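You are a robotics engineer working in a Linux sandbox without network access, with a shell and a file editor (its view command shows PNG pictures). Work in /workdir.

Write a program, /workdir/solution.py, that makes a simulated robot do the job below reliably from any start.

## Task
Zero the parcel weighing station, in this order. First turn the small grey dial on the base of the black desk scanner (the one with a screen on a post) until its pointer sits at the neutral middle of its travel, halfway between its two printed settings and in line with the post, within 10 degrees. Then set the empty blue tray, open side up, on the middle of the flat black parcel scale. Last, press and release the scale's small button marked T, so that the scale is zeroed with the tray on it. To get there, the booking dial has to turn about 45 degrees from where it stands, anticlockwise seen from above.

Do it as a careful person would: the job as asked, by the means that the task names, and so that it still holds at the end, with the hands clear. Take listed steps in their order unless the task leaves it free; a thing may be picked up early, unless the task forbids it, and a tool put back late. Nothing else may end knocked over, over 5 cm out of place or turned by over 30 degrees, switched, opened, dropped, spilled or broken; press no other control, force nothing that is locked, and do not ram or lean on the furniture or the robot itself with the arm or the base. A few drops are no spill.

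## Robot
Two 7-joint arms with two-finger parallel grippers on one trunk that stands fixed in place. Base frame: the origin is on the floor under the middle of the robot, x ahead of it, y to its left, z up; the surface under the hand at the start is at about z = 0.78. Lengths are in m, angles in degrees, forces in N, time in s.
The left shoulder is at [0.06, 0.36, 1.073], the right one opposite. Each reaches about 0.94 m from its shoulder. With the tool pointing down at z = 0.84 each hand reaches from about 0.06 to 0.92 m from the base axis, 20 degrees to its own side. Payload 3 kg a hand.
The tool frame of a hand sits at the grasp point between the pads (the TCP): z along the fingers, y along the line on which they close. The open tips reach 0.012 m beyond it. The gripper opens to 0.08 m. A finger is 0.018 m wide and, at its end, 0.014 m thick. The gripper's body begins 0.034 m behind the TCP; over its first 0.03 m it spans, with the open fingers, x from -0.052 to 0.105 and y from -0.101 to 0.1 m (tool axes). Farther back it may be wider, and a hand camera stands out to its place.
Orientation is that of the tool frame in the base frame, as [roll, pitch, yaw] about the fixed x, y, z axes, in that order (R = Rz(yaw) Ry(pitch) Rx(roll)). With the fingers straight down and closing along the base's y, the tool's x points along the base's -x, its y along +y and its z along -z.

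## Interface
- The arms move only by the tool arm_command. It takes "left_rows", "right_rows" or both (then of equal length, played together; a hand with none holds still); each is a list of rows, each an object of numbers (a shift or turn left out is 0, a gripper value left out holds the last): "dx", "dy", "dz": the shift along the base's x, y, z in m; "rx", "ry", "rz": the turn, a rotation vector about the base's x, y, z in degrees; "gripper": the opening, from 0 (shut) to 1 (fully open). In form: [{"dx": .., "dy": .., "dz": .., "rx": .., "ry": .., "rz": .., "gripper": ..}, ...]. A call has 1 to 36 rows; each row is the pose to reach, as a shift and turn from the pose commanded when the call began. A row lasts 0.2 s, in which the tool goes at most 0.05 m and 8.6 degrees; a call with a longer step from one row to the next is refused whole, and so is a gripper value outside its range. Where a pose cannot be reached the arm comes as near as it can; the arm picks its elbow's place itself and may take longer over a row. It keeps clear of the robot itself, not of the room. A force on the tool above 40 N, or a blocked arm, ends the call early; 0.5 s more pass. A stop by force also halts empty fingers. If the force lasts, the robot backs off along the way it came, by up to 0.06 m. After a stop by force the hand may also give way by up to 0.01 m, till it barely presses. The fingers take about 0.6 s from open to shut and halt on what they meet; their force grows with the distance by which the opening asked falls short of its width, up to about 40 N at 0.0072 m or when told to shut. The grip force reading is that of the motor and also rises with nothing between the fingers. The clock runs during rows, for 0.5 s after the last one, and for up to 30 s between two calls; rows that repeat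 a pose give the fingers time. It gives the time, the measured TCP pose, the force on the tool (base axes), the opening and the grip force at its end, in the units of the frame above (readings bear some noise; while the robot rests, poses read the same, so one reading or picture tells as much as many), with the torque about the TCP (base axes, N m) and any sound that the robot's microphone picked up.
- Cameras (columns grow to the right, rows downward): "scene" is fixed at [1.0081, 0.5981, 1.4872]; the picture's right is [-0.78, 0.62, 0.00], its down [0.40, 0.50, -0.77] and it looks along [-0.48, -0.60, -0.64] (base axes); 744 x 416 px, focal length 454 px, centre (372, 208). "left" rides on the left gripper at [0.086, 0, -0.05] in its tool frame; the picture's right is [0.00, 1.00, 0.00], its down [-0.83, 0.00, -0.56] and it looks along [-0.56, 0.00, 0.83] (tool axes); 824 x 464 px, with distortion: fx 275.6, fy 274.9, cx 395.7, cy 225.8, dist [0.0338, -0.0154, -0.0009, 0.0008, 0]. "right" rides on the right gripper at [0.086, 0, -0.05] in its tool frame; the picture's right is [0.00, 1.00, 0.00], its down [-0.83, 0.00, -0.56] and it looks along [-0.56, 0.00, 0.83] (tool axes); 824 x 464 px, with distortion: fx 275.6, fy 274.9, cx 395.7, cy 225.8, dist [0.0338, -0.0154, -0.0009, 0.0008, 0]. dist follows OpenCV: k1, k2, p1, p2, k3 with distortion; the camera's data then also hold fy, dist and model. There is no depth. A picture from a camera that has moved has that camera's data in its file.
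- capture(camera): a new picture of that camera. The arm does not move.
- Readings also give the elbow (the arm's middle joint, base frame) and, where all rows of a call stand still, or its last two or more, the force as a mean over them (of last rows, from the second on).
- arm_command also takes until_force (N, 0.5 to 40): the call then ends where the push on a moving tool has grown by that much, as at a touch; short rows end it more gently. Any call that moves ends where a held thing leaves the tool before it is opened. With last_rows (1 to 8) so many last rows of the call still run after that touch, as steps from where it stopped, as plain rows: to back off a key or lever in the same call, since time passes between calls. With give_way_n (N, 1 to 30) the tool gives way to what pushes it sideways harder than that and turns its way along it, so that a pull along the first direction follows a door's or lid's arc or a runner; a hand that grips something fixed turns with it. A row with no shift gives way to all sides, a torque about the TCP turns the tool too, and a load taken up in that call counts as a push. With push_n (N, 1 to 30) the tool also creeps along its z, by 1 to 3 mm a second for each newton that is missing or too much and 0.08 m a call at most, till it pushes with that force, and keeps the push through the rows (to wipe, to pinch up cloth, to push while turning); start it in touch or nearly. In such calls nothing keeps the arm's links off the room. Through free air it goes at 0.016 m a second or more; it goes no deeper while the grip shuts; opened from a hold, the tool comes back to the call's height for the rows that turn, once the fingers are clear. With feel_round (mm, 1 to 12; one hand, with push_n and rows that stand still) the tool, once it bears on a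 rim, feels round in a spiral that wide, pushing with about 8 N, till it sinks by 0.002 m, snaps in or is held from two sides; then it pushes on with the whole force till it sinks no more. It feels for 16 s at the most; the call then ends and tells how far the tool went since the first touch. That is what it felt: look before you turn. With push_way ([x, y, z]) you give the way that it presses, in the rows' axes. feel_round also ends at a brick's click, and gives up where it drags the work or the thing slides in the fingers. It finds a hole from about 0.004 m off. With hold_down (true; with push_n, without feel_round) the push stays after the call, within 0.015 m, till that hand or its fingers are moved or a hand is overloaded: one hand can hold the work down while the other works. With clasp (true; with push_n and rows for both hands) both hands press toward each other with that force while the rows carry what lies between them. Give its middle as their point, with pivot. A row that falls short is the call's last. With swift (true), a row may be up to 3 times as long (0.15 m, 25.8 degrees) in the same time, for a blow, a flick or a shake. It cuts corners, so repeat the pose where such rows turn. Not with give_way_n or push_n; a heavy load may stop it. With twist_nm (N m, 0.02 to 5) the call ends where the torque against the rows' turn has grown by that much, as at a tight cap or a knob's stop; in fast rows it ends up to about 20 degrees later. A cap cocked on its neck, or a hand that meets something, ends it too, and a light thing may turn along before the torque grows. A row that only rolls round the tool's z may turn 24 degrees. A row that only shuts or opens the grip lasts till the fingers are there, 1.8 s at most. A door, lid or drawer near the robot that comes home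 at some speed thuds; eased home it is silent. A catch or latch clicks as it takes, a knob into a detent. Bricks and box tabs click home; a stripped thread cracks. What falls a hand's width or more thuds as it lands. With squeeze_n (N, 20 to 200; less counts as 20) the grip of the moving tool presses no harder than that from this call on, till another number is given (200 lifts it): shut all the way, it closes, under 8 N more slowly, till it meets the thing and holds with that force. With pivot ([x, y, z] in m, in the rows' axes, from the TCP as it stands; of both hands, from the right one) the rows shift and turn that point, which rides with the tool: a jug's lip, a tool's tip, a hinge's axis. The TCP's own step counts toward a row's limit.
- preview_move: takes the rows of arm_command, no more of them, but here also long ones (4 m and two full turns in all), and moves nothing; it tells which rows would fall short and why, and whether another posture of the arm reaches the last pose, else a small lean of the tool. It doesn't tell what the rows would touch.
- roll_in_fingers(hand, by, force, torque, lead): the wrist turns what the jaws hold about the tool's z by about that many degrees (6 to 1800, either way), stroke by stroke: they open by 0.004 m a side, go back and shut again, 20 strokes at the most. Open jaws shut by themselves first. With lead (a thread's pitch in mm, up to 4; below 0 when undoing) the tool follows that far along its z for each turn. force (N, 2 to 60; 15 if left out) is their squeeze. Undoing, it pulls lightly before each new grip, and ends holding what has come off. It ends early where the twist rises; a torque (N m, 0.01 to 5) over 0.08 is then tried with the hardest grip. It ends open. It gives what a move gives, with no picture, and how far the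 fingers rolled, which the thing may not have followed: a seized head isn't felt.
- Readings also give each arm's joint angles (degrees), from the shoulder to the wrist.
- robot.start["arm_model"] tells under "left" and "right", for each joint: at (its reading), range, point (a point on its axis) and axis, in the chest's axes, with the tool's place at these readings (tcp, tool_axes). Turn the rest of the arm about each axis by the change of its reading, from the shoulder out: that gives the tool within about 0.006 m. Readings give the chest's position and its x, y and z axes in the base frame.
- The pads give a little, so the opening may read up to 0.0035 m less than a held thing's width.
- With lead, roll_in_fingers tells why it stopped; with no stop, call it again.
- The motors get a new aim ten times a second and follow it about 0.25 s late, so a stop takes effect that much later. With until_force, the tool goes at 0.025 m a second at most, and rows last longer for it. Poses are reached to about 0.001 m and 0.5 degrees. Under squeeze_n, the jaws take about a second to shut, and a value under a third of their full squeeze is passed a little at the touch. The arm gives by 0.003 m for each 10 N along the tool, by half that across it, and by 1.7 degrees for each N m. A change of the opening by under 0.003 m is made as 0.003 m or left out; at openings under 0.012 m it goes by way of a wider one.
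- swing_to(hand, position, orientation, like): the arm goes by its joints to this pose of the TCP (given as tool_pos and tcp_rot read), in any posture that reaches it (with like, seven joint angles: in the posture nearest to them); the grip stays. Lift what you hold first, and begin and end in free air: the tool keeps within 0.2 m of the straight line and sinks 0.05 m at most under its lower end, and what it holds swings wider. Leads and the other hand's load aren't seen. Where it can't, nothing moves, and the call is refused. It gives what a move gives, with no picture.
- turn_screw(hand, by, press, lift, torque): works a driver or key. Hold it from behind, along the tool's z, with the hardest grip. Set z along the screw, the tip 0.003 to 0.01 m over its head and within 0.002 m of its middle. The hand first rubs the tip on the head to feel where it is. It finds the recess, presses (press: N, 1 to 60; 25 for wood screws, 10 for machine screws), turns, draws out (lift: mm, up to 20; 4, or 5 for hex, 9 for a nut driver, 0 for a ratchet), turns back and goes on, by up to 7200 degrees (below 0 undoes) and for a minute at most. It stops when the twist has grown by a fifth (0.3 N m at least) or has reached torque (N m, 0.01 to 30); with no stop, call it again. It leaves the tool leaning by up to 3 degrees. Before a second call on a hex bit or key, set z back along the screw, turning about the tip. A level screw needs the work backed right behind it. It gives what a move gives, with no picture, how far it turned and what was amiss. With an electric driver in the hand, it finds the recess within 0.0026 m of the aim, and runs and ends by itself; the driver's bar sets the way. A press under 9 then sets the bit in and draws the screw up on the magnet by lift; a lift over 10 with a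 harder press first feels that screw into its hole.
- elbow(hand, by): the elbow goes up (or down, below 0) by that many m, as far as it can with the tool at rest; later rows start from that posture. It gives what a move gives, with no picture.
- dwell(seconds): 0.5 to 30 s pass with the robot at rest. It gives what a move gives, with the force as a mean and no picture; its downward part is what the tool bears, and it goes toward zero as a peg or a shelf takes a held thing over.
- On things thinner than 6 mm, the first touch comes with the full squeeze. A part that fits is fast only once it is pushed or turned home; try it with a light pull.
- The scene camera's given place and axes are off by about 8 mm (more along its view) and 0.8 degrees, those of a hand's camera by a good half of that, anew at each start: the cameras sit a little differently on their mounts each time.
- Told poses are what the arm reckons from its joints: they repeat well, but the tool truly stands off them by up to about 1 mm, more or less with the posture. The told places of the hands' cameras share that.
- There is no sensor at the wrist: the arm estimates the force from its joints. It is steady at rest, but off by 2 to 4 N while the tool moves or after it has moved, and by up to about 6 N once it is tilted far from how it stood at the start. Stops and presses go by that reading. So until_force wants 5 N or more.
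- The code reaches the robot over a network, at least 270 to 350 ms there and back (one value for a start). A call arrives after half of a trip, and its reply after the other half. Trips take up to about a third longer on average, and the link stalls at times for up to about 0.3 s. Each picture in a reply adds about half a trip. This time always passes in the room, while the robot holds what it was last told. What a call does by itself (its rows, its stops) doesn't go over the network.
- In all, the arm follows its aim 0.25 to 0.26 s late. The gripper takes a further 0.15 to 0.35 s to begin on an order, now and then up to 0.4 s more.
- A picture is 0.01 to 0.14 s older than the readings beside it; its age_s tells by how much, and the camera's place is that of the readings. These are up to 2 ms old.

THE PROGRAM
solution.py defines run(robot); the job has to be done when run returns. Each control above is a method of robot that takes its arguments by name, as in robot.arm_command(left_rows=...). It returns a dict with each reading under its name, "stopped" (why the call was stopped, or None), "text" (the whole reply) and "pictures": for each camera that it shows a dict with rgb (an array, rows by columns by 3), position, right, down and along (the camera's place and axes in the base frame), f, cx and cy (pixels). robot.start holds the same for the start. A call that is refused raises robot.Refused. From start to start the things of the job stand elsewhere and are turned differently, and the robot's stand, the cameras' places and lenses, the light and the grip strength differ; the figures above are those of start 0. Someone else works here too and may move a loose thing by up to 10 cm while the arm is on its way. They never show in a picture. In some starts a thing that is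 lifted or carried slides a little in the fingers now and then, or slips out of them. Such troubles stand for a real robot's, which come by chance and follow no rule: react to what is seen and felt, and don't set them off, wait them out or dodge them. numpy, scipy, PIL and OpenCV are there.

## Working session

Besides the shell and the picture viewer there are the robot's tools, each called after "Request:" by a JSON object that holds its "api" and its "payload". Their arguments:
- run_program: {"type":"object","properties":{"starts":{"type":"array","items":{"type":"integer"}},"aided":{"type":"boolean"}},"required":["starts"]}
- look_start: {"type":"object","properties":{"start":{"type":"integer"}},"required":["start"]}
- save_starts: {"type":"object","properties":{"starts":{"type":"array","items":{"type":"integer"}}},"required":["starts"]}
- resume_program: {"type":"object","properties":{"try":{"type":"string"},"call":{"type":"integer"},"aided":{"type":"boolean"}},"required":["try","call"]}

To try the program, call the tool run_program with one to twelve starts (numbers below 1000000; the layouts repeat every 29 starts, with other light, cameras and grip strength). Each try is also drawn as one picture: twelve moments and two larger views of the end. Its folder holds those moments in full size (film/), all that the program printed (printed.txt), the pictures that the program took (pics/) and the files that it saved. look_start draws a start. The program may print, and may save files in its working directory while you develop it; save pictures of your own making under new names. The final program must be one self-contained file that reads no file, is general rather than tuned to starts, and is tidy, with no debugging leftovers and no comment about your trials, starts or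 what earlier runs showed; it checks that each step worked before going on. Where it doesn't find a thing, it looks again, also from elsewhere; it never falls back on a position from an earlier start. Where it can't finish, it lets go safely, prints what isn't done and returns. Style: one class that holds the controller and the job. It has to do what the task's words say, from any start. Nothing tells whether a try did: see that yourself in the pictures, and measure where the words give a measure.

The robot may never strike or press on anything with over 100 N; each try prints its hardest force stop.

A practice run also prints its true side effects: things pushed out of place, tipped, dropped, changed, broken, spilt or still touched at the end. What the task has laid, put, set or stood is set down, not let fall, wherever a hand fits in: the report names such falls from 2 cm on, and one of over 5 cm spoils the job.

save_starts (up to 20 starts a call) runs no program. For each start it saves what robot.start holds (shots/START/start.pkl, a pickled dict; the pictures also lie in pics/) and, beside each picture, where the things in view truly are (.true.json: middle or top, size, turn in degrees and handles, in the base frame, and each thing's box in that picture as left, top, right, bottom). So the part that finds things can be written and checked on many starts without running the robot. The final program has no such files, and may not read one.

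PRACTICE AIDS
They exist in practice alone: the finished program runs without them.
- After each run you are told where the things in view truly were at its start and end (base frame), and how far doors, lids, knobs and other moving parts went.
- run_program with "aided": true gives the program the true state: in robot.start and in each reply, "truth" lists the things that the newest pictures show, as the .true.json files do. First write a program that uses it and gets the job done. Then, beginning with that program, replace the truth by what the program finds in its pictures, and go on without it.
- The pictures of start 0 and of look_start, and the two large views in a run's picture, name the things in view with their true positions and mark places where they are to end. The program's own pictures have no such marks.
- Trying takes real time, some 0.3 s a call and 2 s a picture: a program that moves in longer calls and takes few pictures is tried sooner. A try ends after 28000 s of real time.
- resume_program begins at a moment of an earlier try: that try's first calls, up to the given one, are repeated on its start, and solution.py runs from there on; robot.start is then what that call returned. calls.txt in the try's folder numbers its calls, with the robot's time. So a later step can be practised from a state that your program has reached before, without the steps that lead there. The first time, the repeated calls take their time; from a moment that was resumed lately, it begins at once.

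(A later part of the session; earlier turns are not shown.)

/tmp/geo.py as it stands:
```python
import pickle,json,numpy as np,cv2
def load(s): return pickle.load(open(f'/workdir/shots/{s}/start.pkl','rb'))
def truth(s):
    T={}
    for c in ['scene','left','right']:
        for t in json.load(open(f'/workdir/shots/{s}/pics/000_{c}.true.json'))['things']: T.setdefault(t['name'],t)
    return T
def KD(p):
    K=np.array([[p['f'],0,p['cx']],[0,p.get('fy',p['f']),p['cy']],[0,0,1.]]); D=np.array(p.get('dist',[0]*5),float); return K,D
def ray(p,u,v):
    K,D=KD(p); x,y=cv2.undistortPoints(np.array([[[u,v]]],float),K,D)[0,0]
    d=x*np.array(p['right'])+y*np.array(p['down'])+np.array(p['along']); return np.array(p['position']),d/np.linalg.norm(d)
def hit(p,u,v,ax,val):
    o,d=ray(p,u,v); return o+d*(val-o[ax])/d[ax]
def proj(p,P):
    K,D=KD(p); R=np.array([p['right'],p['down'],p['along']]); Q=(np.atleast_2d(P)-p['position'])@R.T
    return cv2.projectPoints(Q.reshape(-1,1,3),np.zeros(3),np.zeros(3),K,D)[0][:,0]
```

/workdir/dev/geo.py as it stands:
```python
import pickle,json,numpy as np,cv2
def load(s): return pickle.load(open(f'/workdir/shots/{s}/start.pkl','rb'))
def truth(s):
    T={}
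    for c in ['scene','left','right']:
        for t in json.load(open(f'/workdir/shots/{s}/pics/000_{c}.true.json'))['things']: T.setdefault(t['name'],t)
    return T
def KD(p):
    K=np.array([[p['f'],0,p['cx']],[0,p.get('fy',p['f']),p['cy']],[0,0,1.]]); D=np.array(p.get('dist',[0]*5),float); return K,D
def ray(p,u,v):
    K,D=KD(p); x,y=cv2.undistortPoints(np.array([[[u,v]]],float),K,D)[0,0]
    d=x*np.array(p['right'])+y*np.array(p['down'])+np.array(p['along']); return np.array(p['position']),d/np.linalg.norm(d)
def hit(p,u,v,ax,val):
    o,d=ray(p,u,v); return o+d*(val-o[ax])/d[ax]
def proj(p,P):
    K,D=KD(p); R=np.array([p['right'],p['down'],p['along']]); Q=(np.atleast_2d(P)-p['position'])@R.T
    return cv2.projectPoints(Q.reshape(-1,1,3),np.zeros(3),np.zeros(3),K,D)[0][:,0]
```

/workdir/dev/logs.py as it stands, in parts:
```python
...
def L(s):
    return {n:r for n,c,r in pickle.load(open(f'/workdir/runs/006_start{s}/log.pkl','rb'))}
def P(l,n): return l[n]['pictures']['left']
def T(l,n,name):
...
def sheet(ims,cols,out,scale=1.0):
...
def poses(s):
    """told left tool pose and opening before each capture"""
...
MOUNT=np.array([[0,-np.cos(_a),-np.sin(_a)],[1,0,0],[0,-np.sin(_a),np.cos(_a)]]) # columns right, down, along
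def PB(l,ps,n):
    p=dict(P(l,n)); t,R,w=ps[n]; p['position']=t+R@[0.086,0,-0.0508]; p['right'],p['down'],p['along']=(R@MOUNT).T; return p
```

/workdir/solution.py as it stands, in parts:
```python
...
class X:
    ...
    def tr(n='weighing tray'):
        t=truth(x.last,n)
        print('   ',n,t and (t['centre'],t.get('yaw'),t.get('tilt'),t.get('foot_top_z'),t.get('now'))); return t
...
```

View /workdir/v/a.png

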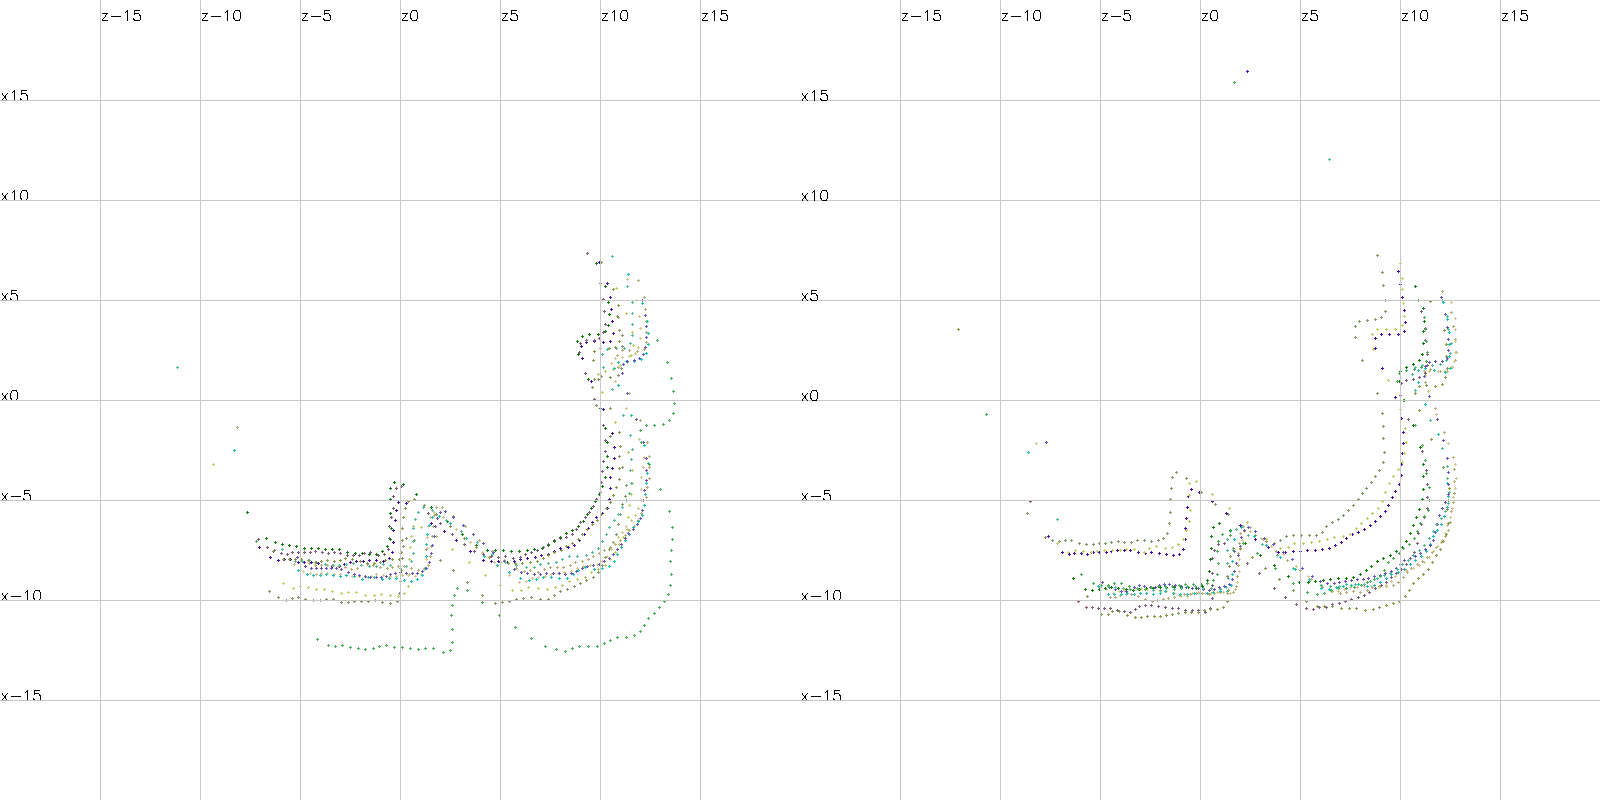

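```bash
cd /workdir/dev && for s in 2 3 4 5 6 7 8 9 10 11 12 13; do echo -n "$s "; grep '^(' ../runs/006_start$s/printed.txt | sed 's/np.float64//g'; done; grep -o 't [0-9.]* left \[[^]]*\] \[[^]]*\]\|q \[[^]]*\]' ../runs/006_start4/printed.txt | paste - - | sed -n 17,38p; python -c "
from logs import *
ls=[L(s) for s in range(2,14)]
sheet([P(l,'survey')['rgb'] for l in ls],4,'../v/a.png',0.55)
from geo import *
print({truth(s)['weighing tray']['foot_top_z'][0] for s in range(40) if 'weighing tray' in truth(s)})
for s in range(29):
    T=truth(s); t=T.get('weighing tray'); print(s,t and (t['centre'][:2],t['yaw']),T['parcel scale pan']['top'][:2],T.get('stained parcel',{}).get('centre'))
"
```

```text
2 ((19.0), array([ 0.3725, -0.2557]), 185.0, -90)
3 ((14.8), array([ 0.2923, -0.2157]), 164.0, -90)
4 ((7.4), array([ 0.2183, -0.2178]), 127.0, -90)
5 ((20.200000000000003), array([ 0.3674, -0.3004]), 191.0, -90)
6 ((18.8), array([ 0.327 , -0.3498]), 184.0, -90)
7 ((18.2), array([ 0.3915, -0.27  ]), 181.0, -90)
8 ((21.6), array([ 0.3396, -0.2538]), 198.0, -90)
9 ((19.400000000000002), array([ 0.3395, -0.2544]), 187.0, -90)
10 ((10.0), array([ 0.2687, -0.2121]), 40.0, -90)
11 ((0.4), array([ 0.2941, -0.185 ]), 92.0, -90)
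12 ((6.6000000000000005), array([ 0.3039, -0.1872]), 57.0, -90)
13 ((4.2), array([ 0.2767, -0.2032]), 69.0, -90)
q [14.8, 24.8, -3.8, 115.9, -9.1, 17.5, -160.4]	t 41.1 left [0.5202, 0.2002, 0.9792] [179.8, 0.1, 40.1]
q [22.4, -3.2, -3.2, 137.1, 0.0, 46.0, -120.8]	t 44.2 left [0.5197, -0.1704, 1.0708] [-179.9, -23.6, 90.1]
q [52.4, 52.4, 3.2, 36.8, -16.8, 109.8, -38.2]	t 46.2 left [0.43, -0.1688, 1.0693] [180.0, -24.0, 89.5]
q [54.6, 33.0, 6.6, 69.8, -15.3, 98.4, -29.1]	t 48.3 left [0.3408, -0.1708, 1.0712] [-180.0, -24.0, 90.2]
q [57.8, 24.2, 9.7, 83.3, -12.9, 95.2, -21.0]	t 50.5 left [0.2179, -0.2177, 0.9995] [-179.9, -0.4, 89.9]
q [59.6, 13.5, 16.0, 112.3, -4.5, 55.2, -12.3]	t 54.7 left [0.2185, -0.2181, 0.9499] [-179.8, -0.1, 127.1]
q [6.8, 64.9, 86.3, 109.9, -67.1, 78.3, 60.5]	t 56.7 left [0.2178, -0.2173, 0.8496] [-179.9, 0.1, 127.0]
q [9.6, 70.6, 76.8, 111.0, -75.7, 71.2, 63.0]	t 58.4 left [0.2492, -0.2229, 0.8504] [-179.7, -0.4, 127.9]
q [9.2, 70.6, 76.0, 107.6, -74.4, 71.4, 59.6]	t 60.1 left [0.2494, -0.223, 0.8001] [-180.0, 0.2, 127.9]
q [11.1, 73.9, 71.4, 106.7, -79.1, 68.0, 60.9]	t 62.0 left [0.2495, -0.2229, 0.8002] [179.4, 0.0, 127.9]
q [11.4, 73.6, 71.3, 106.5, -78.9, 68.5, 61.0]	t 64.0 left [0.2488, -0.2229, 0.8299] [-179.9, 0.1, 128.0]
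q [9.7, 72.5, 74.6, 107.5, -77.2, 70.5, 60.6]	t 66.6 left [0.2499, -0.2225, 0.93] [-179.9, 0.1, 128.0]
q [6.7, 66.0, 83.3, 107.5, -68.6, 77.0, 58.4]	t 69.7 left [0.4431, -0.1006, 0.9294] [-180.0, -0.2, 90.6]
q [-17.3, 70.2, 86.8, 110.1, -72.2, 80.6, 1.2]	t 73.6 left [0.6019, 0.2301, 0.9203] [-180.0, 0.2, 89.9]
q [-60.8, 73.2, 89.5, 119.1, -75.3, 81.2, -32.9]	t 75.5 left [0.6022, 0.2297, 0.85] [-179.8, 0.2, 89.5]
q [-58.9, 77.0, 82.1, 119.2, -81.9, 76.8, -32.2]	t 78.4 left [0.6026, 0.2299, 0.8276] [179.2, 0.1, 90.0]
q [-58.4, 77.4, 79.3, 119.4, -84.7, 74.1, -30.8]	t 80.5 left [0.6021, 0.2305, 0.8278] [179.8, -0.2, 90.0]
q [-58.2, 77.2, 79.3, 119.1, -84.0, 74.7, -31.0]	t 82.4 left [0.6029, 0.2299, 0.8973] [179.2, 0.0, 90.0]
q [-60.3, 73.3, 86.7, 119.8, -77.6, 78.6, -32.1]	t 84.7 left [0.5543, 0.1989, 0.9498] [-179.8, -0.2, 45.0]
q [-61.9, 73.8, 95.3, 125.6, -73.8, 85.0, -71.3]	t 87.1 left [0.5854, 0.2085, 0.9506] [179.9, -21.7, 0.1]
q [-67.5, 74.8, 94.3, 133.8, -96.5, 74.4, -109.8]	t 89.6 left [0.5553, 0.1492, 0.85] [179.9, -0.1, 0.2]
q [-52.6, 80.1, 84.0, 123.2, -84.9, 79.5, -110.3]	t 92.5 left [0.5551, 0.1487, 0.8199] [179.9, -0.1, 0.1]
{0.78}
0 ([0.372, -0.23], -99.0) [0.688, 0.18] [0.34, 0.0, 0.832]
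1 ([0.401, -0.248], -100.0) [0.738, 0.18] [0.39, 0.0, 0.832]
2 ([0.365, -0.17], -175.0) [0.738, 0.23] [0.39, 0.05, 0.832]
3 ([0.316, -0.133], 164.0) [0.688, 0.23] [0.34, 0.05, 0.832]
4 ([0.287, -0.166], -53.0) [0.688, 0.23] [0.34, 0.05, 0.832]
5 ([0.351, -0.216], 11.0) [0.688, 0.18] [0.34, 0.0, 0.832]
6 ([0.321, -0.264], 4.0) [0.688, 0.18] [0.34, 0.0, 0.832]
7 ([0.39, -0.184], 1.0) [0.688, 0.23] [0.34, 0.05, 0.832]
8 ([0.313, -0.172], -162.0) [0.688, 0.23] [0.34, 0.05, 0.832]
9 ([0.329, -0.169], 7.0) [0.688, 0.18] None
10 ([0.324, -0.278], -140.0) [0.688, 0.13] [0.34, -0.05, 0.832]
11 ([0.38, -0.182], 92.0) [0.688, 0.23] [0.34, 0.05, 0.832]
12 ([0.376, -0.234], -123.0) [0.738, 0.18] [0.39, 0.0, 0.832]
13 ([0.357, -0.234], 69.0) [0.738, 0.18] None
14 ([0.331, -0.214], -100.0) [0.688, 0.18] [0.34, 0.0, 0.832]
15 ([0.395, -0.23], -2.0) [0.688, 0.23] [0.34, 0.05, 0.832]
16 ([0.308, -0.186], 150.0) [0.688, 0.23] [0.34, 0.05, 0.832]
17 ([0.297, -0.223], -3.0) [0.688, 0.23] [0.34, 0.05, 0.832]
18 ([0.289, -0.24], -171.0) [0.688, 0.18] [0.34, 0.0, 0.832]
19 ([0.37, -0.234], 175.0) [0.688, 0.18] None
20 ([0.344, -0.225], -87.0) [0.688, 0.18] [0.34, 0.0, 0.832]
21 ([0.335, -0.172], -175.0) [0.738, 0.23] None
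22 ([0.341, -0.23], 169.0) [0.688, 0.18] [0.34, 0.0, 0.832]
23 ([0.382, -0.174], 95.0) [0.738, 0.23] [0.39, 0.05, 0.832]
24 ([0.3, -0.234], 113.0) [0.688, 0.18] [0.34, 0.0, 0.832]
25 ([0.335, -0.194], -164.0) [0.738, 0.18] [0.39, 0.0, 0.832]
26 ([0.29, -0.223], -156.0) [0.688, 0.18] None
27 ([0.417, -0.267], 169.0) [0.688, 0.18] [0.34, 0.0, 0.832]
28 ([0.279, -0.199], 90.0) [0.688, 0.18] [0.34, 0.0, 0.832]
```

View /workdir/v/a.png

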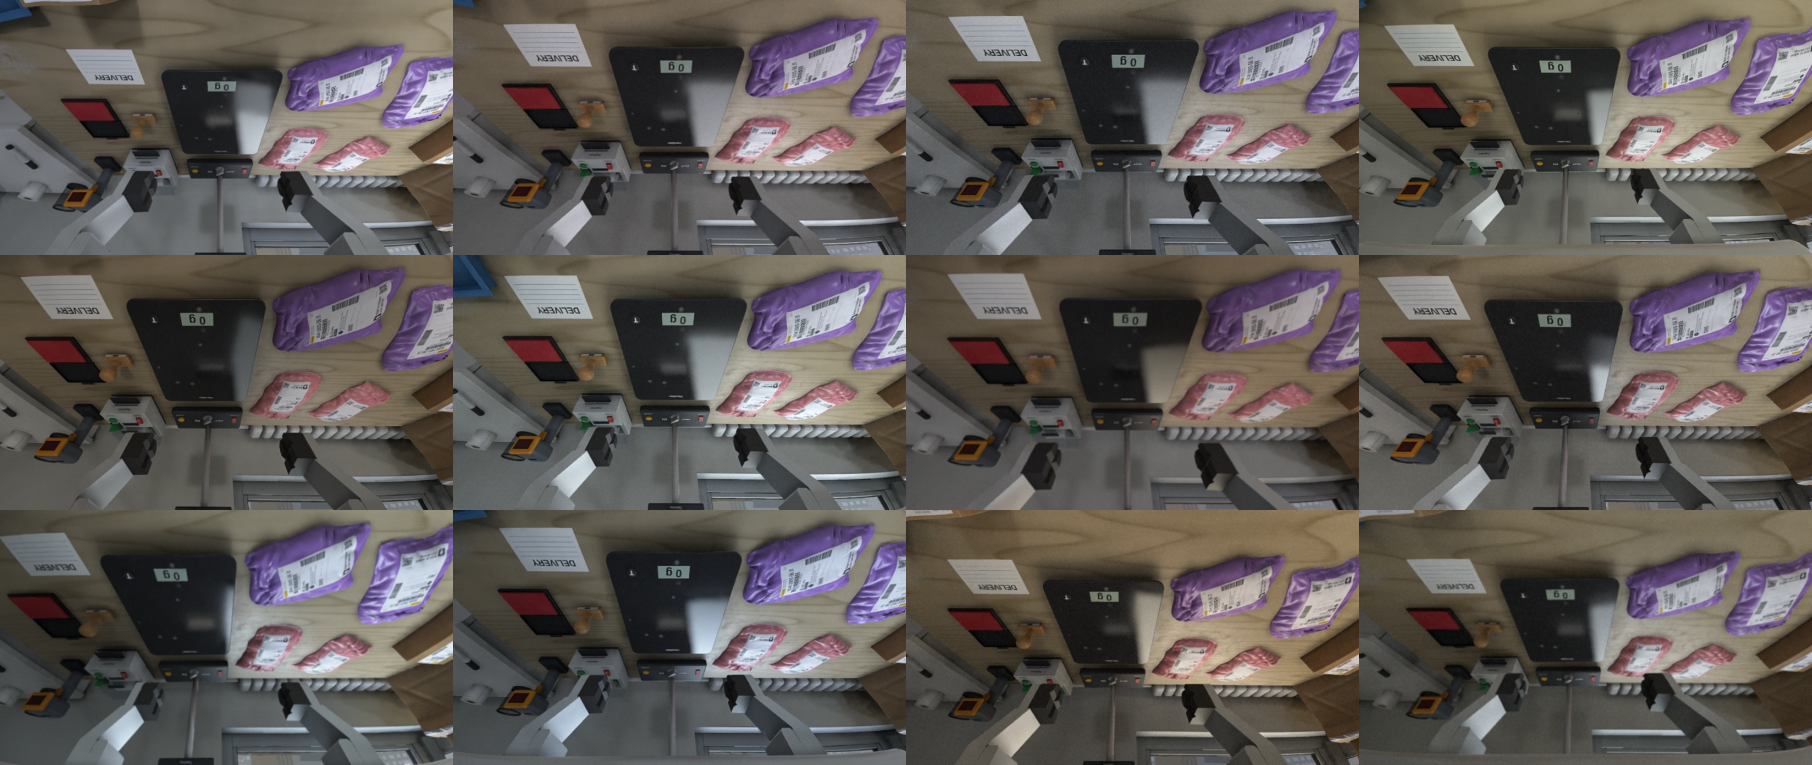

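```bash
cd /workdir/dev && cat > per.py <<'E'
from types import SimpleNamespace
import cv2
import numpy as np
from scipy.optimize import minimize
from scipy.spatial.transform import Rotation

TABLE = 0.78
PAN_TOP = TABLE + 0.028
KEY_LEVEL = TABLE + 0.035
KEY_SPAN = 0.19
TRAY = np.array([0.25, 0.19, 0.03])

class Per:
    def __init__(self, start):
        picture = start["pictures"]["left"]
        axes = np.array([picture["right"], picture["down"], picture["along"]])
        turn = Rotation.from_euler("xyz", start["left_tcp_rot"], degrees=True).as_matrix()
        self.tool_in_camera = axes @ turn
        self.tcp_in_camera = axes @ (np.array(start["left_tool_pos"]) - picture["position"])

    def view(self, picture, tcp):
        axes = np.array([picture["right"], picture["down"], picture["along"]])
        rgb = cv2.GaussianBlur(picture["rgb"].astype(np.float32), (0, 0), 0.7)
        return SimpleNamespace(rgb=rgb, axes=axes, origin=tcp - self.tcp_in_camera @ axes, lens=picture)

    @staticmethod
    def unit(angle):
        return np.array([np.cos(np.radians(angle)), np.sin(np.radians(angle))])

    @staticmethod
    def bearing(vector):
        return np.degrees(np.arctan2(vector[1], vector[0]))

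    @staticmethod
    def wrap(angle, period=360):
        return (angle + period / 2) % period - period / 2

    @staticmethod
    def colours(view, points):
        """Colours at a grid of points in camera axes, and which of them the picture shows."""
        lens = view.lens
        depth = np.maximum(points[..., 2], 1e-3)
        x, y = points[..., 0] / depth, points[..., 1] / depth
        r2 = np.minimum(x * x + y * y, 4.0)
        k1, k2, p1, p2, k3 = lens.get("dist", np.zeros(5))
        radial = 1 + r2 * (k1 + r2 * (k2 + r2 * k3))
        u = lens["cx"] + lens["f"] * (x * radial + 2 * p1 * x * y + p2 * (r2 + 2 * x * x))
        v = lens["cy"] + lens.get("fy", lens["f"]) * (y * radial + 2 * p2 * x * y + p1 * (r2 + 2 * y * y))
        rows, columns = view.rgb.shape[:2]
        seen = (r2 < 4.0) & (u >= 0) & (u <= columns - 1) & (v >= 0) & (v <= rows - 1)
        rgb = cv2.remap(view.rgb, u.astype(np.float32), v.astype(np.float32), cv2.INTER_LINEAR)
        return rgb * seen[..., None], seen

    def plan(self, view, level, centre, half, cell, heading=0.0):
        """The picture redrawn as a map of the given level: columns along the heading, rows to its left."""
        a, b = np.meshgrid(*(np.arange(-round(h / cell), round(h / cell) + 1) * cell for h in half))
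        xy = centre + a[..., None] * self.unit(heading) + b[..., None] * self.unit(heading + 90)
        points = np.dstack([xy, np.full(a.shape, level)])
        rgb, seen = self.colours(view, (points - view.origin) @ view.axes.T)
        return rgb, seen, xy

    def calibrate(self, view, width):
        """Fit the outline of the open pads to the picture: it tells how the camera sits on its mount."""
        face = [(4, 11.5), (-3, 11.5), (-5, 11.4), (-7.5, 10), (-8.7, 7.5), (-8.8, -1), (-8.8, -3), (-8.8, -5)]
        edges, outward = [], []
        for side in (-1, 1):
            for x, z in face:
                edges.append((x, side * 500 * width, z))
                outward.append((0, -side, 0))
            for depth in (2, 3.5, 5, 6.5):
                edges += [(7.0, side * (500 * width + depth), 10.5), (-8.8, side * (500 * width + depth), -6.5)]
                outward += [(0.6, 0, 0.8), (-0.6, 0, -0.8)]
        edges, outward = (np.array(v) / 1000 @ self.tool_in_camera.T for v in (edges, outward))

        def sides(places, gap):
            points = np.atleast_2d(places)[:, None] + edges
            return [self.colours(view, points + s * gap * outward)[0].mean(-1) + 5 for s in (1, -1)]

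        steps = np.arange(-0.018, 0.0181, 0.0012)
        places = self.tcp_in_camera + np.stack(np.meshgrid(steps, steps, steps), -1).reshape(-1, 3)
        outside, inside = sides(places, 1.2)
        best = places[np.minimum(np.log(outside / inside), 0.5).mean(1).argmax()]
        simplex = best + np.vstack([np.zeros(3), 0.0008 * np.eye(3)])
        best = minimize(lambda p: -np.subtract(*sides(p, 0.5)).mean(), best, method="Nelder-Mead",
                        options={"initial_simplex": simplex, "xatol": 2e-5}).x
        outside, inside = sides(best, 1.2)
        self.quality = np.mean(outside > 1.2 * inside)
        if self.quality < 0.85:
            return False
        self.tcp_in_camera = best
        return True
E
cat > t1.py <<'E'
from logs import *
from per import *
from geo import load
import time
np.set_printoptions(precision=1,suppress=True,linewidth=150)
C=pickle.load(open('cal_sift.pkl','rb'))
for s in range(2,14):
    l=L(s);ps=poses(s); S=Per(load(s)); n0=-MOUNT.T@[0.086,0,-0.0508]; t=time.time()
    ok=S.calibrate(S.view(P(l,'pads'),ps['pads'][0]),ps['pads'][2])
    c=C[s]; ref=Rot.from_rotvec(c[3:]).inv().apply(n0-c[:3])
    print(s,ok,S.quality,1e3*(S.tcp_in_camera-n0),'vs sift',1e3*(S.tcp_in_camera-ref),round(time.time()-t,2),end=' | ')
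    a=S.tcp_in_camera
    for n in ('s2','scale','survey','far'):
        S=Per(load(s)); ok=S.calibrate(S.view(P(l,n),ps[n][0]),ps[n][2]); print(round(S.quality,2),1e3*(S.tcp_in_camera-a) if ok else '-',end=' ')
    print()
E
python t1.py
```

```text
2 True 1.0 [-0.5 -2.4 -1.1] vs sift [ 0.  -0.3 -1.3] 0.43 | 0.75 - 0.78 - 0.88 [ 0.1  0.2 -0. ] 0.44 - 
3 True 1.0 [-0.1  2.3  3.3] vs sift [ 0.7  0.3 -1.3] 0.27 | 0.56 - 0.78 - 0.84 - 0.38 - 
4 True 1.0 [-2.2 -1.4 -6. ] vs sift [-0.1 -0.7  0.9] 0.28 | 0.53 - 0.81 - 0.94 [0.1 0.2 0.1] 0.41 - 
5 True 1.0 [ 0.1  0.2 11.5] vs sift [ 0.3 -0.1 -0.6] 0.29 | 0.62 - 0.72 - 0.84 - 0.44 - 
6 True 1.0 [ 0.   0.9 -3. ] vs sift [-0.1 -0.4  1.1] 0.3 | 0.88 [0.2 0.3 0.3] 0.59 - 1.0 [ 0.   0.3 -0. ] 0.31 - 
7 True 1.0 [ 2.9 -0.3  2.5] vs sift [ 0.  -0.3  1.2] 0.27 | 0.62 - 0.56 - 0.81 - 0.44 - 
8 True 1.0 [  2.3   3.9 -10.7] vs sift [-0.1 -0.5  1. ] 0.29 | 0.47 - 0.88 [ 0.   0.  -0.1] 0.62 - 0.38 - 
9 True 1.0 [-1.4  4.  -1.9] vs sift [-0.5  0.3 -0.4] 0.28 | 0.75 - 0.62 - 0.88 [0.1 0.1 0.1] 0.34 - 
10 True 1.0 [2.2 0.2 4.9] vs sift [-0.3 -0.1 -0.3] 0.27 | 0.62 - 0.75 - 0.66 - 0.41 - 
11 True 1.0 [-2.6 -4.5  4.8] vs sift [-0.4 -0.4  0.6] 0.19 | 0.69 - 0.66 - 0.81 - 0.44 - 
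12 True 1.0 [-1.2 -0.3  0.3] vs sift [-0.6  0.1  0.6] 0.21 | 0.44 - 0.56 - 0.81 - 0.5 - 
13 True 1.0 [ 4.4 -6.1  3.5] vs sift [0.7 0.8 1.7] 0.27 | 0.47 - 0.69 - 0.84 - 0.53 - 
```

```bash
cd /workdir/dev && cat >> per.py <<'E'

    @staticmethod
    def spots(strength, xy, size):
        """Middles of the strongest spots of about this many cells across, each with its strength."""
        strength = cv2.morphologyEx(cv2.GaussianBlur(strength, (0, 0), size / 10), cv2.MORPH_TOPHAT,
                                    np.ones((3 * size, 3 * size), np.uint8))
        peak = cv2.dilate(strength, np.ones((2 * size + 1, 2 * size + 1), np.uint8))
        mask = ((strength > 0.5 * peak) & (peak > 8)).astype(np.uint8)
        found = []
        for outline in cv2.findContours(mask, cv2.RETR_EXTERNAL, cv2.CHAIN_APPROX_NONE)[0]:
            spot = cv2.fillConvexPoly(np.zeros_like(mask), cv2.convexHull(outline), 1) > 0
            if 0.2 < spot.sum() / size ** 2 < 3:
                found.append((xy[spot].mean(0), strength[spot].max()))
        return found

    def find_scanner(self, view, centre, half, cell):
        """The scanner's dark panel carries a yellow key and a red switch, with the dial between them."""
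        rgb, _, xy = self.plan(view, KEY_LEVEL, centre, half, cell)
        red, green, blue = np.moveaxis(rgb, -1, 0)
        size = round(0.018 / cell)
        keys = self.spots(np.maximum(np.minimum(red, green) - blue, 0), xy, size)
        switches = self.spots(np.maximum(red - np.maximum(green, blue), 0), xy, size)
        best, best_score = None, 0
        for key, yellowness in keys:
            for switch, redness in switches:
                span = np.linalg.norm(switch - key)
                if abs(span / KEY_SPAN - 1) > 0.15:
                    continue
                heading = self.bearing(switch - key) - 90
                panel = self.plan(view, KEY_LEVEL, (key + switch) / 2, (0.025, 0.075), 0.002, heading)[0]
                score = min(yellowness, redness) / (np.percentile(panel.max(-1), 60) + 5)
                if score > max(best_score, 0.3):
                    middle = np.append((key + switch) / 2, KEY_LEVEL)
                    middle = view.origin + (middle - view.origin) * KEY_SPAN / span
                    best, best_score = (middle - np.append(0.010 * self.unit(heading), 0), heading), score
        self.score = best_score
        return best

    def read_dial(self, view, dial, heading):
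        """Angle of the pointer's red stripe from the line to the post, anticlockwise."""
        rgb, _, xy = self.plan(view, dial[2] + 0.0195, dial[:2], (0.022, 0.022), 0.00025)
        redness = rgb[..., 0] - rgb[..., 1:].mean(-1)
        redness -= np.median(redness)
        count, labels, stats, _ = cv2.connectedComponentsWithStats((redness > 0.45 * redness.max()).astype(np.uint8))
        if count < 2 or redness.max() < 10:
            return None
        stripe = xy[labels == 1 + stats[1:, cv2.CC_STAT_AREA].argmax()]
        spread, directions = np.linalg.eigh(np.cov(stripe.T))
        self.stripe = stripe.mean(0), np.sqrt(12 * spread), redness.max()
        if not 0.008 < np.sqrt(12 * spread[1]) < 0.018 or spread[0] > spread[1] / 6:
            return None
        return self.wrap(self.bearing(directions[:, 1]) - heading, 180)

    def find_scale(self, view, centre, half):
        """The scale shows a pale display on its black top, with the button marked T to the right of it."""
        cell = 0.001
        rgb, _, xy = self.plan(view, PAN_TOP, centre, half, cell)
        grey = rgb[..., 1]
        mask = (grey > 0.62 * cv2.dilate(grey, np.ones((15, 15), np.uint8))) & \
               (grey > 1.5 * cv2.erode(grey, np.ones((25, 25), np.uint8)))
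        for outline in cv2.findContours(mask.astype(np.uint8), cv2.RETR_LIST, cv2.CHAIN_APPROX_NONE)[0]:
            middle, size, angle = cv2.minAreaRect(outline)
            if np.abs(np.sort(size) * cell - (0.024, 0.057)).max() > 0.006:
                continue
            display = xy[0, 0] + np.array(middle) * cell
            for heading in angle + np.array([0, 180] if size[0] < size[1] else [90, 270]):
                bright = np.median(self.plan(view, PAN_TOP, display, (0.01, 0.026), cell, heading)[0][..., 1])
                guess = display + 0.081 * self.unit(heading - 90)
                patch, seen, at = self.plan(view, PAN_TOP + 0.003, guess, (0.011, 0.011), 0.0005, heading)
                patch = patch[..., 1]
                dark = np.median(patch)
                self.dbg = (size, bright, dark, patch.max())
                if not seen.all() or dark > 0.55 * bright or patch.max() < dark + 0.45 * (bright - dark):
                    continue
                letter = patch > (dark + patch.max()) / 2
                rows, columns = np.nonzero(letter)
                if max(np.ptp(rows), np.ptp(columns)) * 0.0005 > 0.012:
                    continue
                button = at[(rows.min() + rows.max()) // 2, (columns.min() + columns.max()) // 2]
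                heading = self.wrap(self.bearing(button - display) + 90)
                return SimpleNamespace(display=display, button=button, heading=heading,
                                       pan=display + 0.133 * self.unit(heading))
        return None
E
cat > t2.py <<'E'
from logs import *
from per import *
from geo import load,truth
import time
np.set_printoptions(precision=1,suppress=True,linewidth=150,sign=' ')
for s in range(2,14):
    l=L(s);ps=poses(s); S=Per(load(s)); tr=truth(s); pan=np.array(tr['parcel scale pan']['top'][:2]); B=np.array(tr['parcel scale tare button']['centre'][:2]); D=np.r_[pan+[0.227,0],0.815]
    V=lambda n:S.view(P(l,n),ps[n][0])
    t=time.time(); r=S.find_scanner(V('survey'),np.array([0.8,0.15]),(0.3,0.45),0.002)
    print(s,'survey',r and (1e3*(r[0]-D),round(r[1],1)),round(S.score,2),round(time.time()-t,2))
    S.calibrate(V('pads'),ps['pads'][2])
    for n in ('far','near','pushed','done'):
        r=S.find_scanner(V(n),D[:2],(0.08,0.15),0.0005); a=S.read_dial(V(n),*r); td=T(l,n,'booking dial')
        print('    ',n,1e3*(r[0]-D),'%.1f %.2f'%(r[1],S.score),'dial',a and round(a,1),td and -td['now'],1e3*(S.stripe[0]-r[0][:2]),1e3*S.stripe[1],int(S.stripe[2]))
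E
python t2.py
```

```text
2 survey (array([-2.5, -3.6,  0.4]), np.float64(-1.2)) 0.82 0.04
     far [-0.8  0.8  0.5] -0.5 1.05 dial -44.8 -45.0 [ 5.4 -7.2] [  2.5  12.2] 42
     near [-1.1  0.6  2. ] -0.1 0.95 dial -44.7 -45.0 [ 6.  -7.1] [  2.1  12.4] 37
     pushed [-0.4  1.   0.7] -0.0 1.00 dial -4.6 -4.3 [ 8.6 -2.2] [  1.9  12.1] 54
     done [-0.9  0.7  1. ] -0.1 0.93 dial -2.3 -2.3 [ 8.5 -1.6] [  2.1  12.2] 43
3 survey (array([ 2.9,  2.7,  2.5]), np.float64(-0.7)) 0.76 0.03
     far [-0.6  0.5  1. ] 0.0 1.04 dial -45.0 -45.0 [ 5.1 -6.4] [  2.6  12.3] 53
     near [-1.1  1.1  0.7] 0.2 1.13 dial -45.2 -45.0 [ 5.9 -6.7] [  2.2  12.2] 52
     pushed [-0.6  1.3  0.7] 0.2 1.17 dial -4.3 -4.2 [ 8.5 -1.4] [  2.1  12.4] 72
     done [-0.8  0.5  0.7] 0.2 1.09 dial 1.8 1.7 [ 8.4 -0.4] [  2.2  12.3] 57
4 survey (array([-8.8, -0.8,  1.3]), np.float64(-0.1)) 0.77 0.04
     far [-0.5  1.4  0.3] 0.0 1.00 dial -44.7 -45.0 [ 5.  -6.9] [  2.5  12.3] 58
     near [-0.7  1.7 -0.1] 0.2 1.10 dial -45.4 -45.0 [ 5.6 -7. ] [  2.1  12.3] 63
     pushed [-0.4  1.7 -0.4] 0.2 1.19 dial -3.2 -3.0 [ 8.4 -1.8] [  1.9  12.3] 71
     done [-0.5  1.4 -0.4] 0.2 1.11 dial 0.6 0.8 [ 8.2 -1. ] [  2.1  12.4] 56
5 survey (array([ 8. , -2.7, -7.3]), np.float64(0.1)) 0.69 0.05
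     far [-0.2  1.3  1.4] -0.0 1.23 dial -44.6 -45.0 [ 5.2 -7.1] [  2.7  12.4] 54
     near [-0.3  0.8  1.2] 0.3 1.27 dial -45.2 -45.0 [ 5.7 -7.1] [  2.4  12.3] 64
     pushed [-0.3  1.   0.9] 0.3 1.33 dial -5.0 -5.0 [ 8.4 -1.9] [  2.1  12.2] 78
     done [-0.5  1.2  0.8] 0.4 1.27 dial -0.8 -0.9 [ 8.5 -1.2] [  2.2  12.4] 61
6 survey (array([-0.4,  3.2,  4.5]), np.float64(-1.5)) 1.03 0.04
     far [-0.6  0.3  1.8] -0.2 1.19 dial -45.0 -45.0 [ 5.2 -6.6] [  2.6  12.2] 47
     near [-0.5  0.7  2. ] 0.0 1.23 dial -45.1 -45.0 [ 5.9 -6.7] [  2.2  12.3] 46
     pushed [-0.4  0.8  1.9] -0.0 1.31 dial -7.5 -7.5 [ 8.4 -1.9] [  2.   12.4] 57
     done [-0.6  0.7  1.8] 0.1 1.23 dial -2.1 -1.1 [ 8.5 -0.8] [  2.2  12.1] 46
7 survey (array([-0.5,  4.9, -3.2]), np.float64(-1.2)) 0.7 0.04
     far [ 0.1 -0.   1.7] -0.1 1.00 dial -45.2 -45.0 [ 5.  -6.4] [  2.4  12.4] 59
     near [-0.4  0.3  0.2] 0.0 1.14 dial -45.2 -45.0 [ 5.7 -6.5] [  2.2  12.3] 64
     pushed [-0.5  0.5  0.8] -0.1 1.18 dial -6.1 -5.8 [ 8.3 -1.6] [  2.   12.4] 76
     done [-0.3 -0.   0.7] -0.0 1.13 dial -1.2 -1.0 [ 8.2 -0.8] [  2.2  12.4] 63
8 survey (array([-2.8,  2.9, 13.2]), np.float64(-1.2)) 0.79 0.05
     far [-1.8  0.6  1.7] -0.2 1.44 dial -44.5 -45.0 [ 5.3 -7. ] [  2.8  12.3] 37
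     near [-1.1  0.7  0.7] 0.1 1.33 dial -45.1 -45.0 [ 6.1 -7.1] [  2.5  12.3] 41
     pushed [-0.5  1.1  0.6] 0.1 1.38 dial -3.9 -3.9 [ 8.6 -1.9] [  2.   12.2] 52
     done [-0.6  1.1  0.3] 0.0 1.32 dial -0.0 -0.3 [ 8.3 -1.4] [  2.4  12.7] 41
9 survey (array([ 3.1, -2. ,  2.4]), np.float64(-0.8)) 0.94 0.05
     far [-1.   2.1 -1. ] -0.2 1.07 dial -44.8 -45.0 [ 5.5 -7.5] [  2.6  12.6] 37
     near [-1.1  1.6 -0.4] 0.1 0.93 dial -45.1 -45.0 [ 6.1 -7.4] [  2.3  12.3] 33
     pushed [-1.   1.5 -0.4] 0.3 0.96 dial -2.2 -1.5 [ 9.1 -1.9] [  2.   12.2] 43
     done [-1.2  1.1 -0.2] 0.2 0.89 dial -1.9 -1.4 [ 8.6 -1.6] [  2.3  12.3] 35
10 survey (array([ 3.2,  2.6, -3.8]), np.float64(-0.2)) 0.41 0.04
     far [-0.2 -0.2  1.7] 0.1 0.96 dial -45.4 -45.0 [ 5.2 -6.5] [  2.5  12. ] 29
     near [-0.3 -0.3  1.5] 0.3 0.99 dial -45.2 -45.0 [ 5.7 -6.6] [  2.1  12.1] 38
     pushed [-0.4 -0.3  1.1] 0.3 1.10 dial -9.6 -9.5 [ 8.2 -2.3] [  1.9  12.1] 46
     done [-0.4 -0.3  1.5] 0.3 0.96 dial -1.7 -1.4 [ 8.2 -0.8] [  2.1  12.1] 41
11 survey (array([-2.1, -6.9, -6. ]), np.float64(-0.2)) 0.33 0.04
     far [-0.6  0.6  1.6] -0.3 0.98 dial -44.4 -45.0 [ 5.2 -7.4] [  2.4  11.9] 43
     near [-0.7  0.9  1.2] 0.1 1.09 dial -44.7 -45.0 [ 5.9 -7.6] [  2.   12.1] 54
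     pushed [-0.9  0.8  0.9] 0.2 1.17 dial -10.0 -10.0 [ 8.4 -3.3] [  1.8  12.1] 63
     done [-0.5  1.   0.5] 0.1 1.13 dial -2.3 -2.0 [ 8.3 -1.8] [  2.1  12. ] 48
12 survey (array([-0.3, -1.3, -3.4]), np.float64(-1.4)) 0.78 0.06
     far [-0.4  1.   1.2] -0.2 1.04 dial -45.0 -45.0 [ 4.7 -7. ] [  2.9  12.5] 62
     near [-0.8  1.   0.3] 0.2 1.29 dial -45.1 -45.0 [ 5.6 -7.3] [  2.6  12.6] 63
     pushed [-0.5  1.3  0.6] 0.2 1.39 dial -4.7 -4.3 [ 8.2 -2.2] [  2.2  12.5] 71
     done [-0.7  0.8  0.6] 0.2 1.30 dial -1.1 -1.8 [ 8.  -1.6] [  2.4  12.6] 60
13 survey (array([-1.1,  6.6, -7.5]), np.float64(0.1)) 0.73 0.05
     far [-0.8 -0.   0.6] 0.3 1.04 dial -44.5 -45.0 [ 5.  -6.3] [  2.7  12. ] 42
     near [-0.6  1.   0.9] 0.4 1.18 dial -45.0 -45.0 [ 5.6 -6.3] [  2.2  12.1] 54
     pushed [-0.6  1.   0.5] 0.4 1.25 dial 0.5 0.6 [ 8.2 -0.4] [  2.   12.3] 63
     done [-0.5  1.  -0.1] 0.4 1.17 dial 0.9 1.0 [ 7.9 -0.4] [  2.2  11.9] 51
```

```bash
cd /workdir/dev && python - <<'E'
s=open('per.py').read()
s=s.replace("np.maximum(np.minimum(red, green) - blue, 0)","(red + green) / 2 - blue - np.abs(red - green) / 2").replace("np.maximum(red - np.maximum(green, blue), 0)","red - np.maximum(green, blue)")
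s=s.replace("(red + green) / 2 - blue - np.abs(red - green) / 2","np.minimum(red, green) - blue")
s=s.replace("                if score > max(best_score, 0.3):","                self.all.append((round(float(score),2),(key+switch)/2))\n                if score > max(best_score, 0.3):").replace("        best, best_score = None, 0\n","        best, best_score = None, 0; self.all=[]\n")
open('per.py','w').write(s)
E
cat > t3.py <<'E'
from logs import *
from per import *
from geo import load,truth
np.set_printoptions(precision=1,suppress=True,linewidth=150,sign=' ')
ims=[]
for s in range(2,14):
    l=L(s);ps=poses(s); S=Per(load(s)); tr=truth(s); pan=np.array(tr['parcel scale pan']['top'][:2]); B=np.array(tr['parcel scale tare button']['centre'][:2]); D=np.r_[pan+[0.227,0],0.815]
    V=lambda n:S.view(P(l,n),ps[n][0])
    r=S.find_scanner(V('survey'),np.array([0.8,0.15]),(0.3,0.45),0.002)
    print(s,'survey',r and (1e3*(r[0]-D)),sorted([(a,int(1e3*np.linalg.norm(b-D[:2]))) for a,b in S.all])[::-1][:3])
    ims.append(np.clip(S.plan(V('survey'),KEY_LEVEL,D[:2],(0.1,0.2),0.001)[0]*1.5,0,255).astype(np.uint8))
    sv=S.view(load(s)['pictures']['left'],np.array(load(s)['left_tool_pos']))
    r=S.find_scanner(sv,np.array([0.8,0.15]),(0.3,0.45),0.002)
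    print('   start',r and (1e3*(r[0]-D)),sorted([(a,int(1e3*np.linalg.norm(b-D[:2]))) for a,b in S.all])[::-1][:3])
    S.calibrate(V('pads'),ps['pads'][2])
    for n in ('survey','pads','scale','placed','end'):
        r=S.find_scale(V(n),np.array([0.6,0.15]),(0.3,0.35))
        print('    ',n,r and (1e3*(r.pan-pan),1e3*(r.button-B),round(float(r.heading),1)),np.array(S.dbg[0]),np.array(S.dbg[1:]))
sheet(ims,6,'../v/a.png')
E
python t3.py | sed 's/array//g'
```

```text
2 survey [-4.4 -3.5  1.5] [(0.93, 9), (0.19, 332), (0.16, 337)]
   start [-1.  -4.8  1.7] [(0.93, 13), (0.13, 371), (0.11, 93)]
     survey (([ 2.5, -1. ]), ([ 2.5, -1.5]), 0.0) [ 60.  25.] [ 127.8   30.5  143.8]
     pads (([-0.5, -0. ]), ([-0.5,  0.5]), 0.0) [ 60.  23.] [ 116.1   26.9  162. ]
     scale (([-1. ,  0.8]), ([-0.5, -0.5]), 0.4) [ 60.  24.] [ 113.4   25.7  145.9]
     placed (([-1. ,  0.8]), ([-0.5,  0.5]), 0.4) [ 60.  24.] [  82.8   25.5  142.7]
     end (([ 0. , -0.5]), ([ 0. , -0.5]), 0.0) [ 59.  24.] [  91.2   25.6  140.5]
3 survey [ 4.1  2.5  1.7] [(0.84, 17), (0.18, 441), (0.09, 97)]
   start [ 9.6  1.1 -2.7] [(1.38, 16), (0.46, 430), (0.17, 57)]
     survey (([ 2. ,  1.3]), ([ 2.5,  0.5]), 0.4) [ 59.  24.] [ 126.4   28.4  150.9]
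     pads (([-0. , -0.2]), ([ 0.5, -1. ]), 0.4) [ 60.  24.] [ 127.2   27.7  169. ]
     scale (([-0.5,  0.8]), ([-0., -0.]), 0.4) [ 60.  23.] [ 118.6   26.4  144.2]
     placed (([-1. ,  1.1]), ([ 0. , -0.5]), 0.7) [ 59.  24.] [  91.7   25.6  133.8]
     end (([-1. ,  0.3]), ([-0.5, -0.5]), 0.4) [ 59.  24.] [ 105.6   27.5  149.3]
4 survey [-8.7 -1.1  1.2] [(0.89, 3), (0.21, 334), (0.17, 376)]
   start [-5.2 -0.4  0.9] [(0.98, 6), (0.17, 458), (0.13, 130)]
     survey (([-0.5,  0.3]), ([-0., -0.]), 0.4) [ 59.  23.] [ 128.3   28.1  158.2]
     pads (([-0. ,  0.7]), ([ 1. , -0.5]), 0.7) [ 60.  24.] [ 142.3   32.6  182.4]
     scale (([-0. ,  1.3]), ([ 0.5,  1. ]), 0.4) [ 24.  59.] [ 129.7   29.9  162.6]
     placed (([-0.5, -1.5]), ([-0.5, -1.5]), 0.0) [ 59.  23.] [ 104.2   27.5  151.1]
     end (([-0.5, -1.2]), ([-0. , -1.5]), 0.4) [ 23.  60.] [ 120.4   29.2  159.9]
5 survey [ 7.7 -2.8 -7.1] [(0.76, 5), (0.24, 477), (0.18, 414)]
   start None [(0.23, 473), (0.14, 472), (0.13, 482)]
     survey (([-0. , -1.2]), ([ 0.5, -2.5]), 0.4) [ 60.  24.] [ 138.6   30.5  163.6]
     pads (([ 1. ,  1.3]), ([ 1.5,  1. ]), 0.4) [ 59.  24.] [ 144.6   30.6  170.3]
     scale (([-1. ,  0.8]), ([-0.5, -0. ]), 0.4) [ 60.  24.] [ 134.3   30.8  174.6]
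     placed (([-0.5,  1.7]), ([ 0.5,  0.5]), 0.7) [ 23.  60.] [ 106.3   29.6  155.8]
     end (([-0. ,  0.8]), ([ 0.5,  0.5]), 0.4) [ 60.  24.] [ 139.2   32.6  173.3]
6 survey [ 1.1  2.8  3.7] [(1.11, 17), (0.29, 479), (0.19, 480)]
   start [ 3.5  1.7 -0.5] [(1.03, 12), (0.53, 177), (0.16, 463)]
     survey (([ 1. ,  1.3]), ([ 1.5,  0.5]), 0.4) [ 59.  24.] [ 109.8   22.9  132.1]
     pads (([-0. , -1.2]), ([ 0.5, -2.5]), 0.4) [ 24.  60.] [ 116.   25.  143.]
     scale (([-1. ,  0.8]), ([-0.5, -0.5]), 0.4) [ 60.  24.] [ 103.3   25.4  147. ]
     placed (([-1.5,  0.8]), ([-1. , -0.5]), 0.4) [ 60.  23.] [  87.7   23.1  131.5]
     end (([-1. ,  0.8]), ([-0.5, -0.5]), 0.4) [ 60.  24.] [ 109.4   26.4  149. ]
7 survey [-1.4  4.2 -2.8] [(0.84, 5), (0.26, 431), (0.14, 370)]
   start [-1.3  4.2 -5.3] [(0.88, 5), (0.3, 422), (0.21, 329)]
     survey (([-0.5,  1. ]), ([-0.5,  1.5]), 0.0) [ 60.  23.] [ 141.8   31.7  180.6]
     pads (([ 1. , -1.5]), ([ 1. , -1.5]), 0.0) [ 59.  24.] [ 131.7   29.5  167.7]
     scale (([ 0., -0.]), ([-0., -0.]), 0.0) [ 60.  24.] [ 129.    29.4  165.9]
     placed (([ 0. , -0.5]), ([-0. , -0.5]), 0.0) [ 59.  24.] [ 104.1   28.8  155.1]
     end (([-0. , -0.7]), ([ 0.5, -1.5]), 0.4) [ 59.  24.] [ 113.    29.2  155.1]
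8 survey [-2.8  2.9 13.2] [(0.79, 32), (0.13, 443), (0.12, 431)]
   start [  4.4   1.5  11.8] [(0.81, 34), (0.14, 458)]
     survey (([ 2.5, -0. ]), ([ 2.5,  0.5]), 0.0) [ 60.  23.] [ 103.    24.2  125.5]
     pads (([-1. ,  1.6]), ([ 0., -0.]), 0.7) [ 60.  24.] [ 101.4   22.6  131.2]
     scale (([-1. ,  1.3]), ([-0.5,  0.5]), 0.4) [ 59.  24.] [  96.1   21.9  120.4]
     placed (([-1. ,  0.8]), ([-0.5,  0.5]), 0.4) [ 60.  24.] [  83.6   23.1  123.3]
     end (([-1., -0.]), ([-1., -0.]), 0.0) [ 60.  24.] [  87.8   22.8  120.6]
9 survey [ 2.7 -2.1  2.4] [(1.05, 17), (0.29, 475), (0.26, 34)]
   start [ 5.  -4.5  1.2] [(1.29, 17), (0.25, 476), (0.2, 460)]
     survey (([-0.5, -1. ]), ([-0.5, -0.5]), 0.0) [ 60.  23.] [ 121.7   26.9  145.4]
     pads (([-0.5,  2.3]), ([-0.,  2.]), 0.4) [ 59.  23.] [ 111.    21.7  128.8]
     scale (([-0. ,  1.3]), ([ 0.5,  1. ]), 0.4) [ 59.  24.] [ 101.5   21.2  126.2]
     placed (([-1. ,  1.8]), ([-0.5,  1. ]), 0.4) [ 60.  24.] [  94.9   23.3  126.5]
     end (([-1. ,  1.3]), ([-0.5,  1. ]), 0.4) [ 59.  24.] [  89.7   19.1  117.9]
10 survey [ 4.8  2.2 -4.8] [(0.63, 7), (0.61, 170), (0.28, 502)]
   start [ 21.3   1.2 -19.2] [(0.64, 9), (0.27, 503), (0.24, 157)]
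     survey (([-0. , -0.4]), ([ 1., -2.]), 0.7) [ 24.  60.] [ 115.5   22.9  123.6]
     pads (([ 2. ,  0.5]), ([ 3.5, -2. ]), 1.1) [ 60.  24.] [ 123.2   25.5  133.9]
     scale (([ 0.5, -0.2]), ([ 1., -1.]), 0.4) [ 60.  23.] [ 114.    23.6  131.7]
     placed (([-0. , -0.2]), ([ 0.5, -1. ]), 0.4) [ 60.  24.] [  85.8   20.5  111.2]
     end (([-0. , -0.2]), ([ 0.5, -1. ]), 0.4) [ 60.  24.] [ 102.4   23.8  122.7]
11 survey [-2.5 -7.  -6.2] [(0.6, 7), (0.24, 373), (0.24, 369)]
   start [-4.3 -7.7 -4.9] [(0.89, 6), (0.26, 373), (0.25, 365)]
     survey (([ 0.5, -2. ]), ([ 0.5, -2. ]), 0.0) [ 60.  23.] [ 130.7   26.8  147.1]
     pads (([-0.5,  1. ]), ([-0.5,  1.5]), 0.0) [ 60.  23.] [ 139.4   26.9  166.5]
     scale (([-1. ,  1.8]), ([-0.5,  1. ]), 0.4) [ 60.  24.] [ 147.4   31.1  180.8]
     placed (([-0.5,  1.8]), ([-0.,  1.]), 0.4) [ 60.  23.] [  82.    21.6  129.6]
     end (([-1. ,  1.3]), ([-0.5,  0.5]), 0.4) [ 59.  24.] [ 101.    25.3  139.7]
12 survey [-0.3 -1.3 -3.4] [(0.78, 3), (0.21, 506), (0.19, 477)]
   start [  8.   -3.4 -10.1] [(1.01, 2), (0.19, 481), (0.12, 481)]
     survey (([-2. ,  0.8]), ([-1.5, -0. ]), 0.4) [ 60.  24.] [ 122.7   25.8  139.4]
     pads (([ 0.5,  0.8]), ([ 1. ,  0.5]), 0.4) [ 60.  23.] [ 129.3   25.4  159.7]
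     scale (([-0.5,  0.8]), ([ 0., -0.]), 0.4) [ 60.  23.] [ 108.6   22.2  132.2]
     placed (([-0. ,  0.8]), ([ 0.5, -0. ]), 0.4) [ 60.  24.] [  87.9   21.6  129.1]
     end (([-0. ,  0.3]), ([ 0.5, -0. ]), 0.4) [ 59.  24.] [ 114.8   23.7  138.8]
13 survey [-0.9  6.7 -7.5] [(0.85, 9), (0.25, 482), (0.2, 509)]
   start None [(0.27, 482), (0.16, 482), (0.15, 492)]
     survey (([ 1. ,  0.8]), ([ 1.5, -0.5]), 0.4) [ 60.  24.] [ 117.8   26.2  123.3]
     pads (([ 1. , -0.2]), ([ 1.5, -0.5]), 0.4) [ 60.  24.] [ 123.7   24.   142.6]
     scale (([-0. ,  0.8]), ([ 0.5,  0.5]), 0.4) [ 60.  24.] [ 108.8   21.9  129.9]
     placed (([-0. ,  0.3]), ([ 0.5, -0. ]), 0.4) [ 59.  24.] [  80.1   21.6  118.4]
     end (([-0. ,  0.8]), ([ 0.5,  0.5]), 0.4) [ 60.  24.] [ 105.1   22.1  124.2]
```

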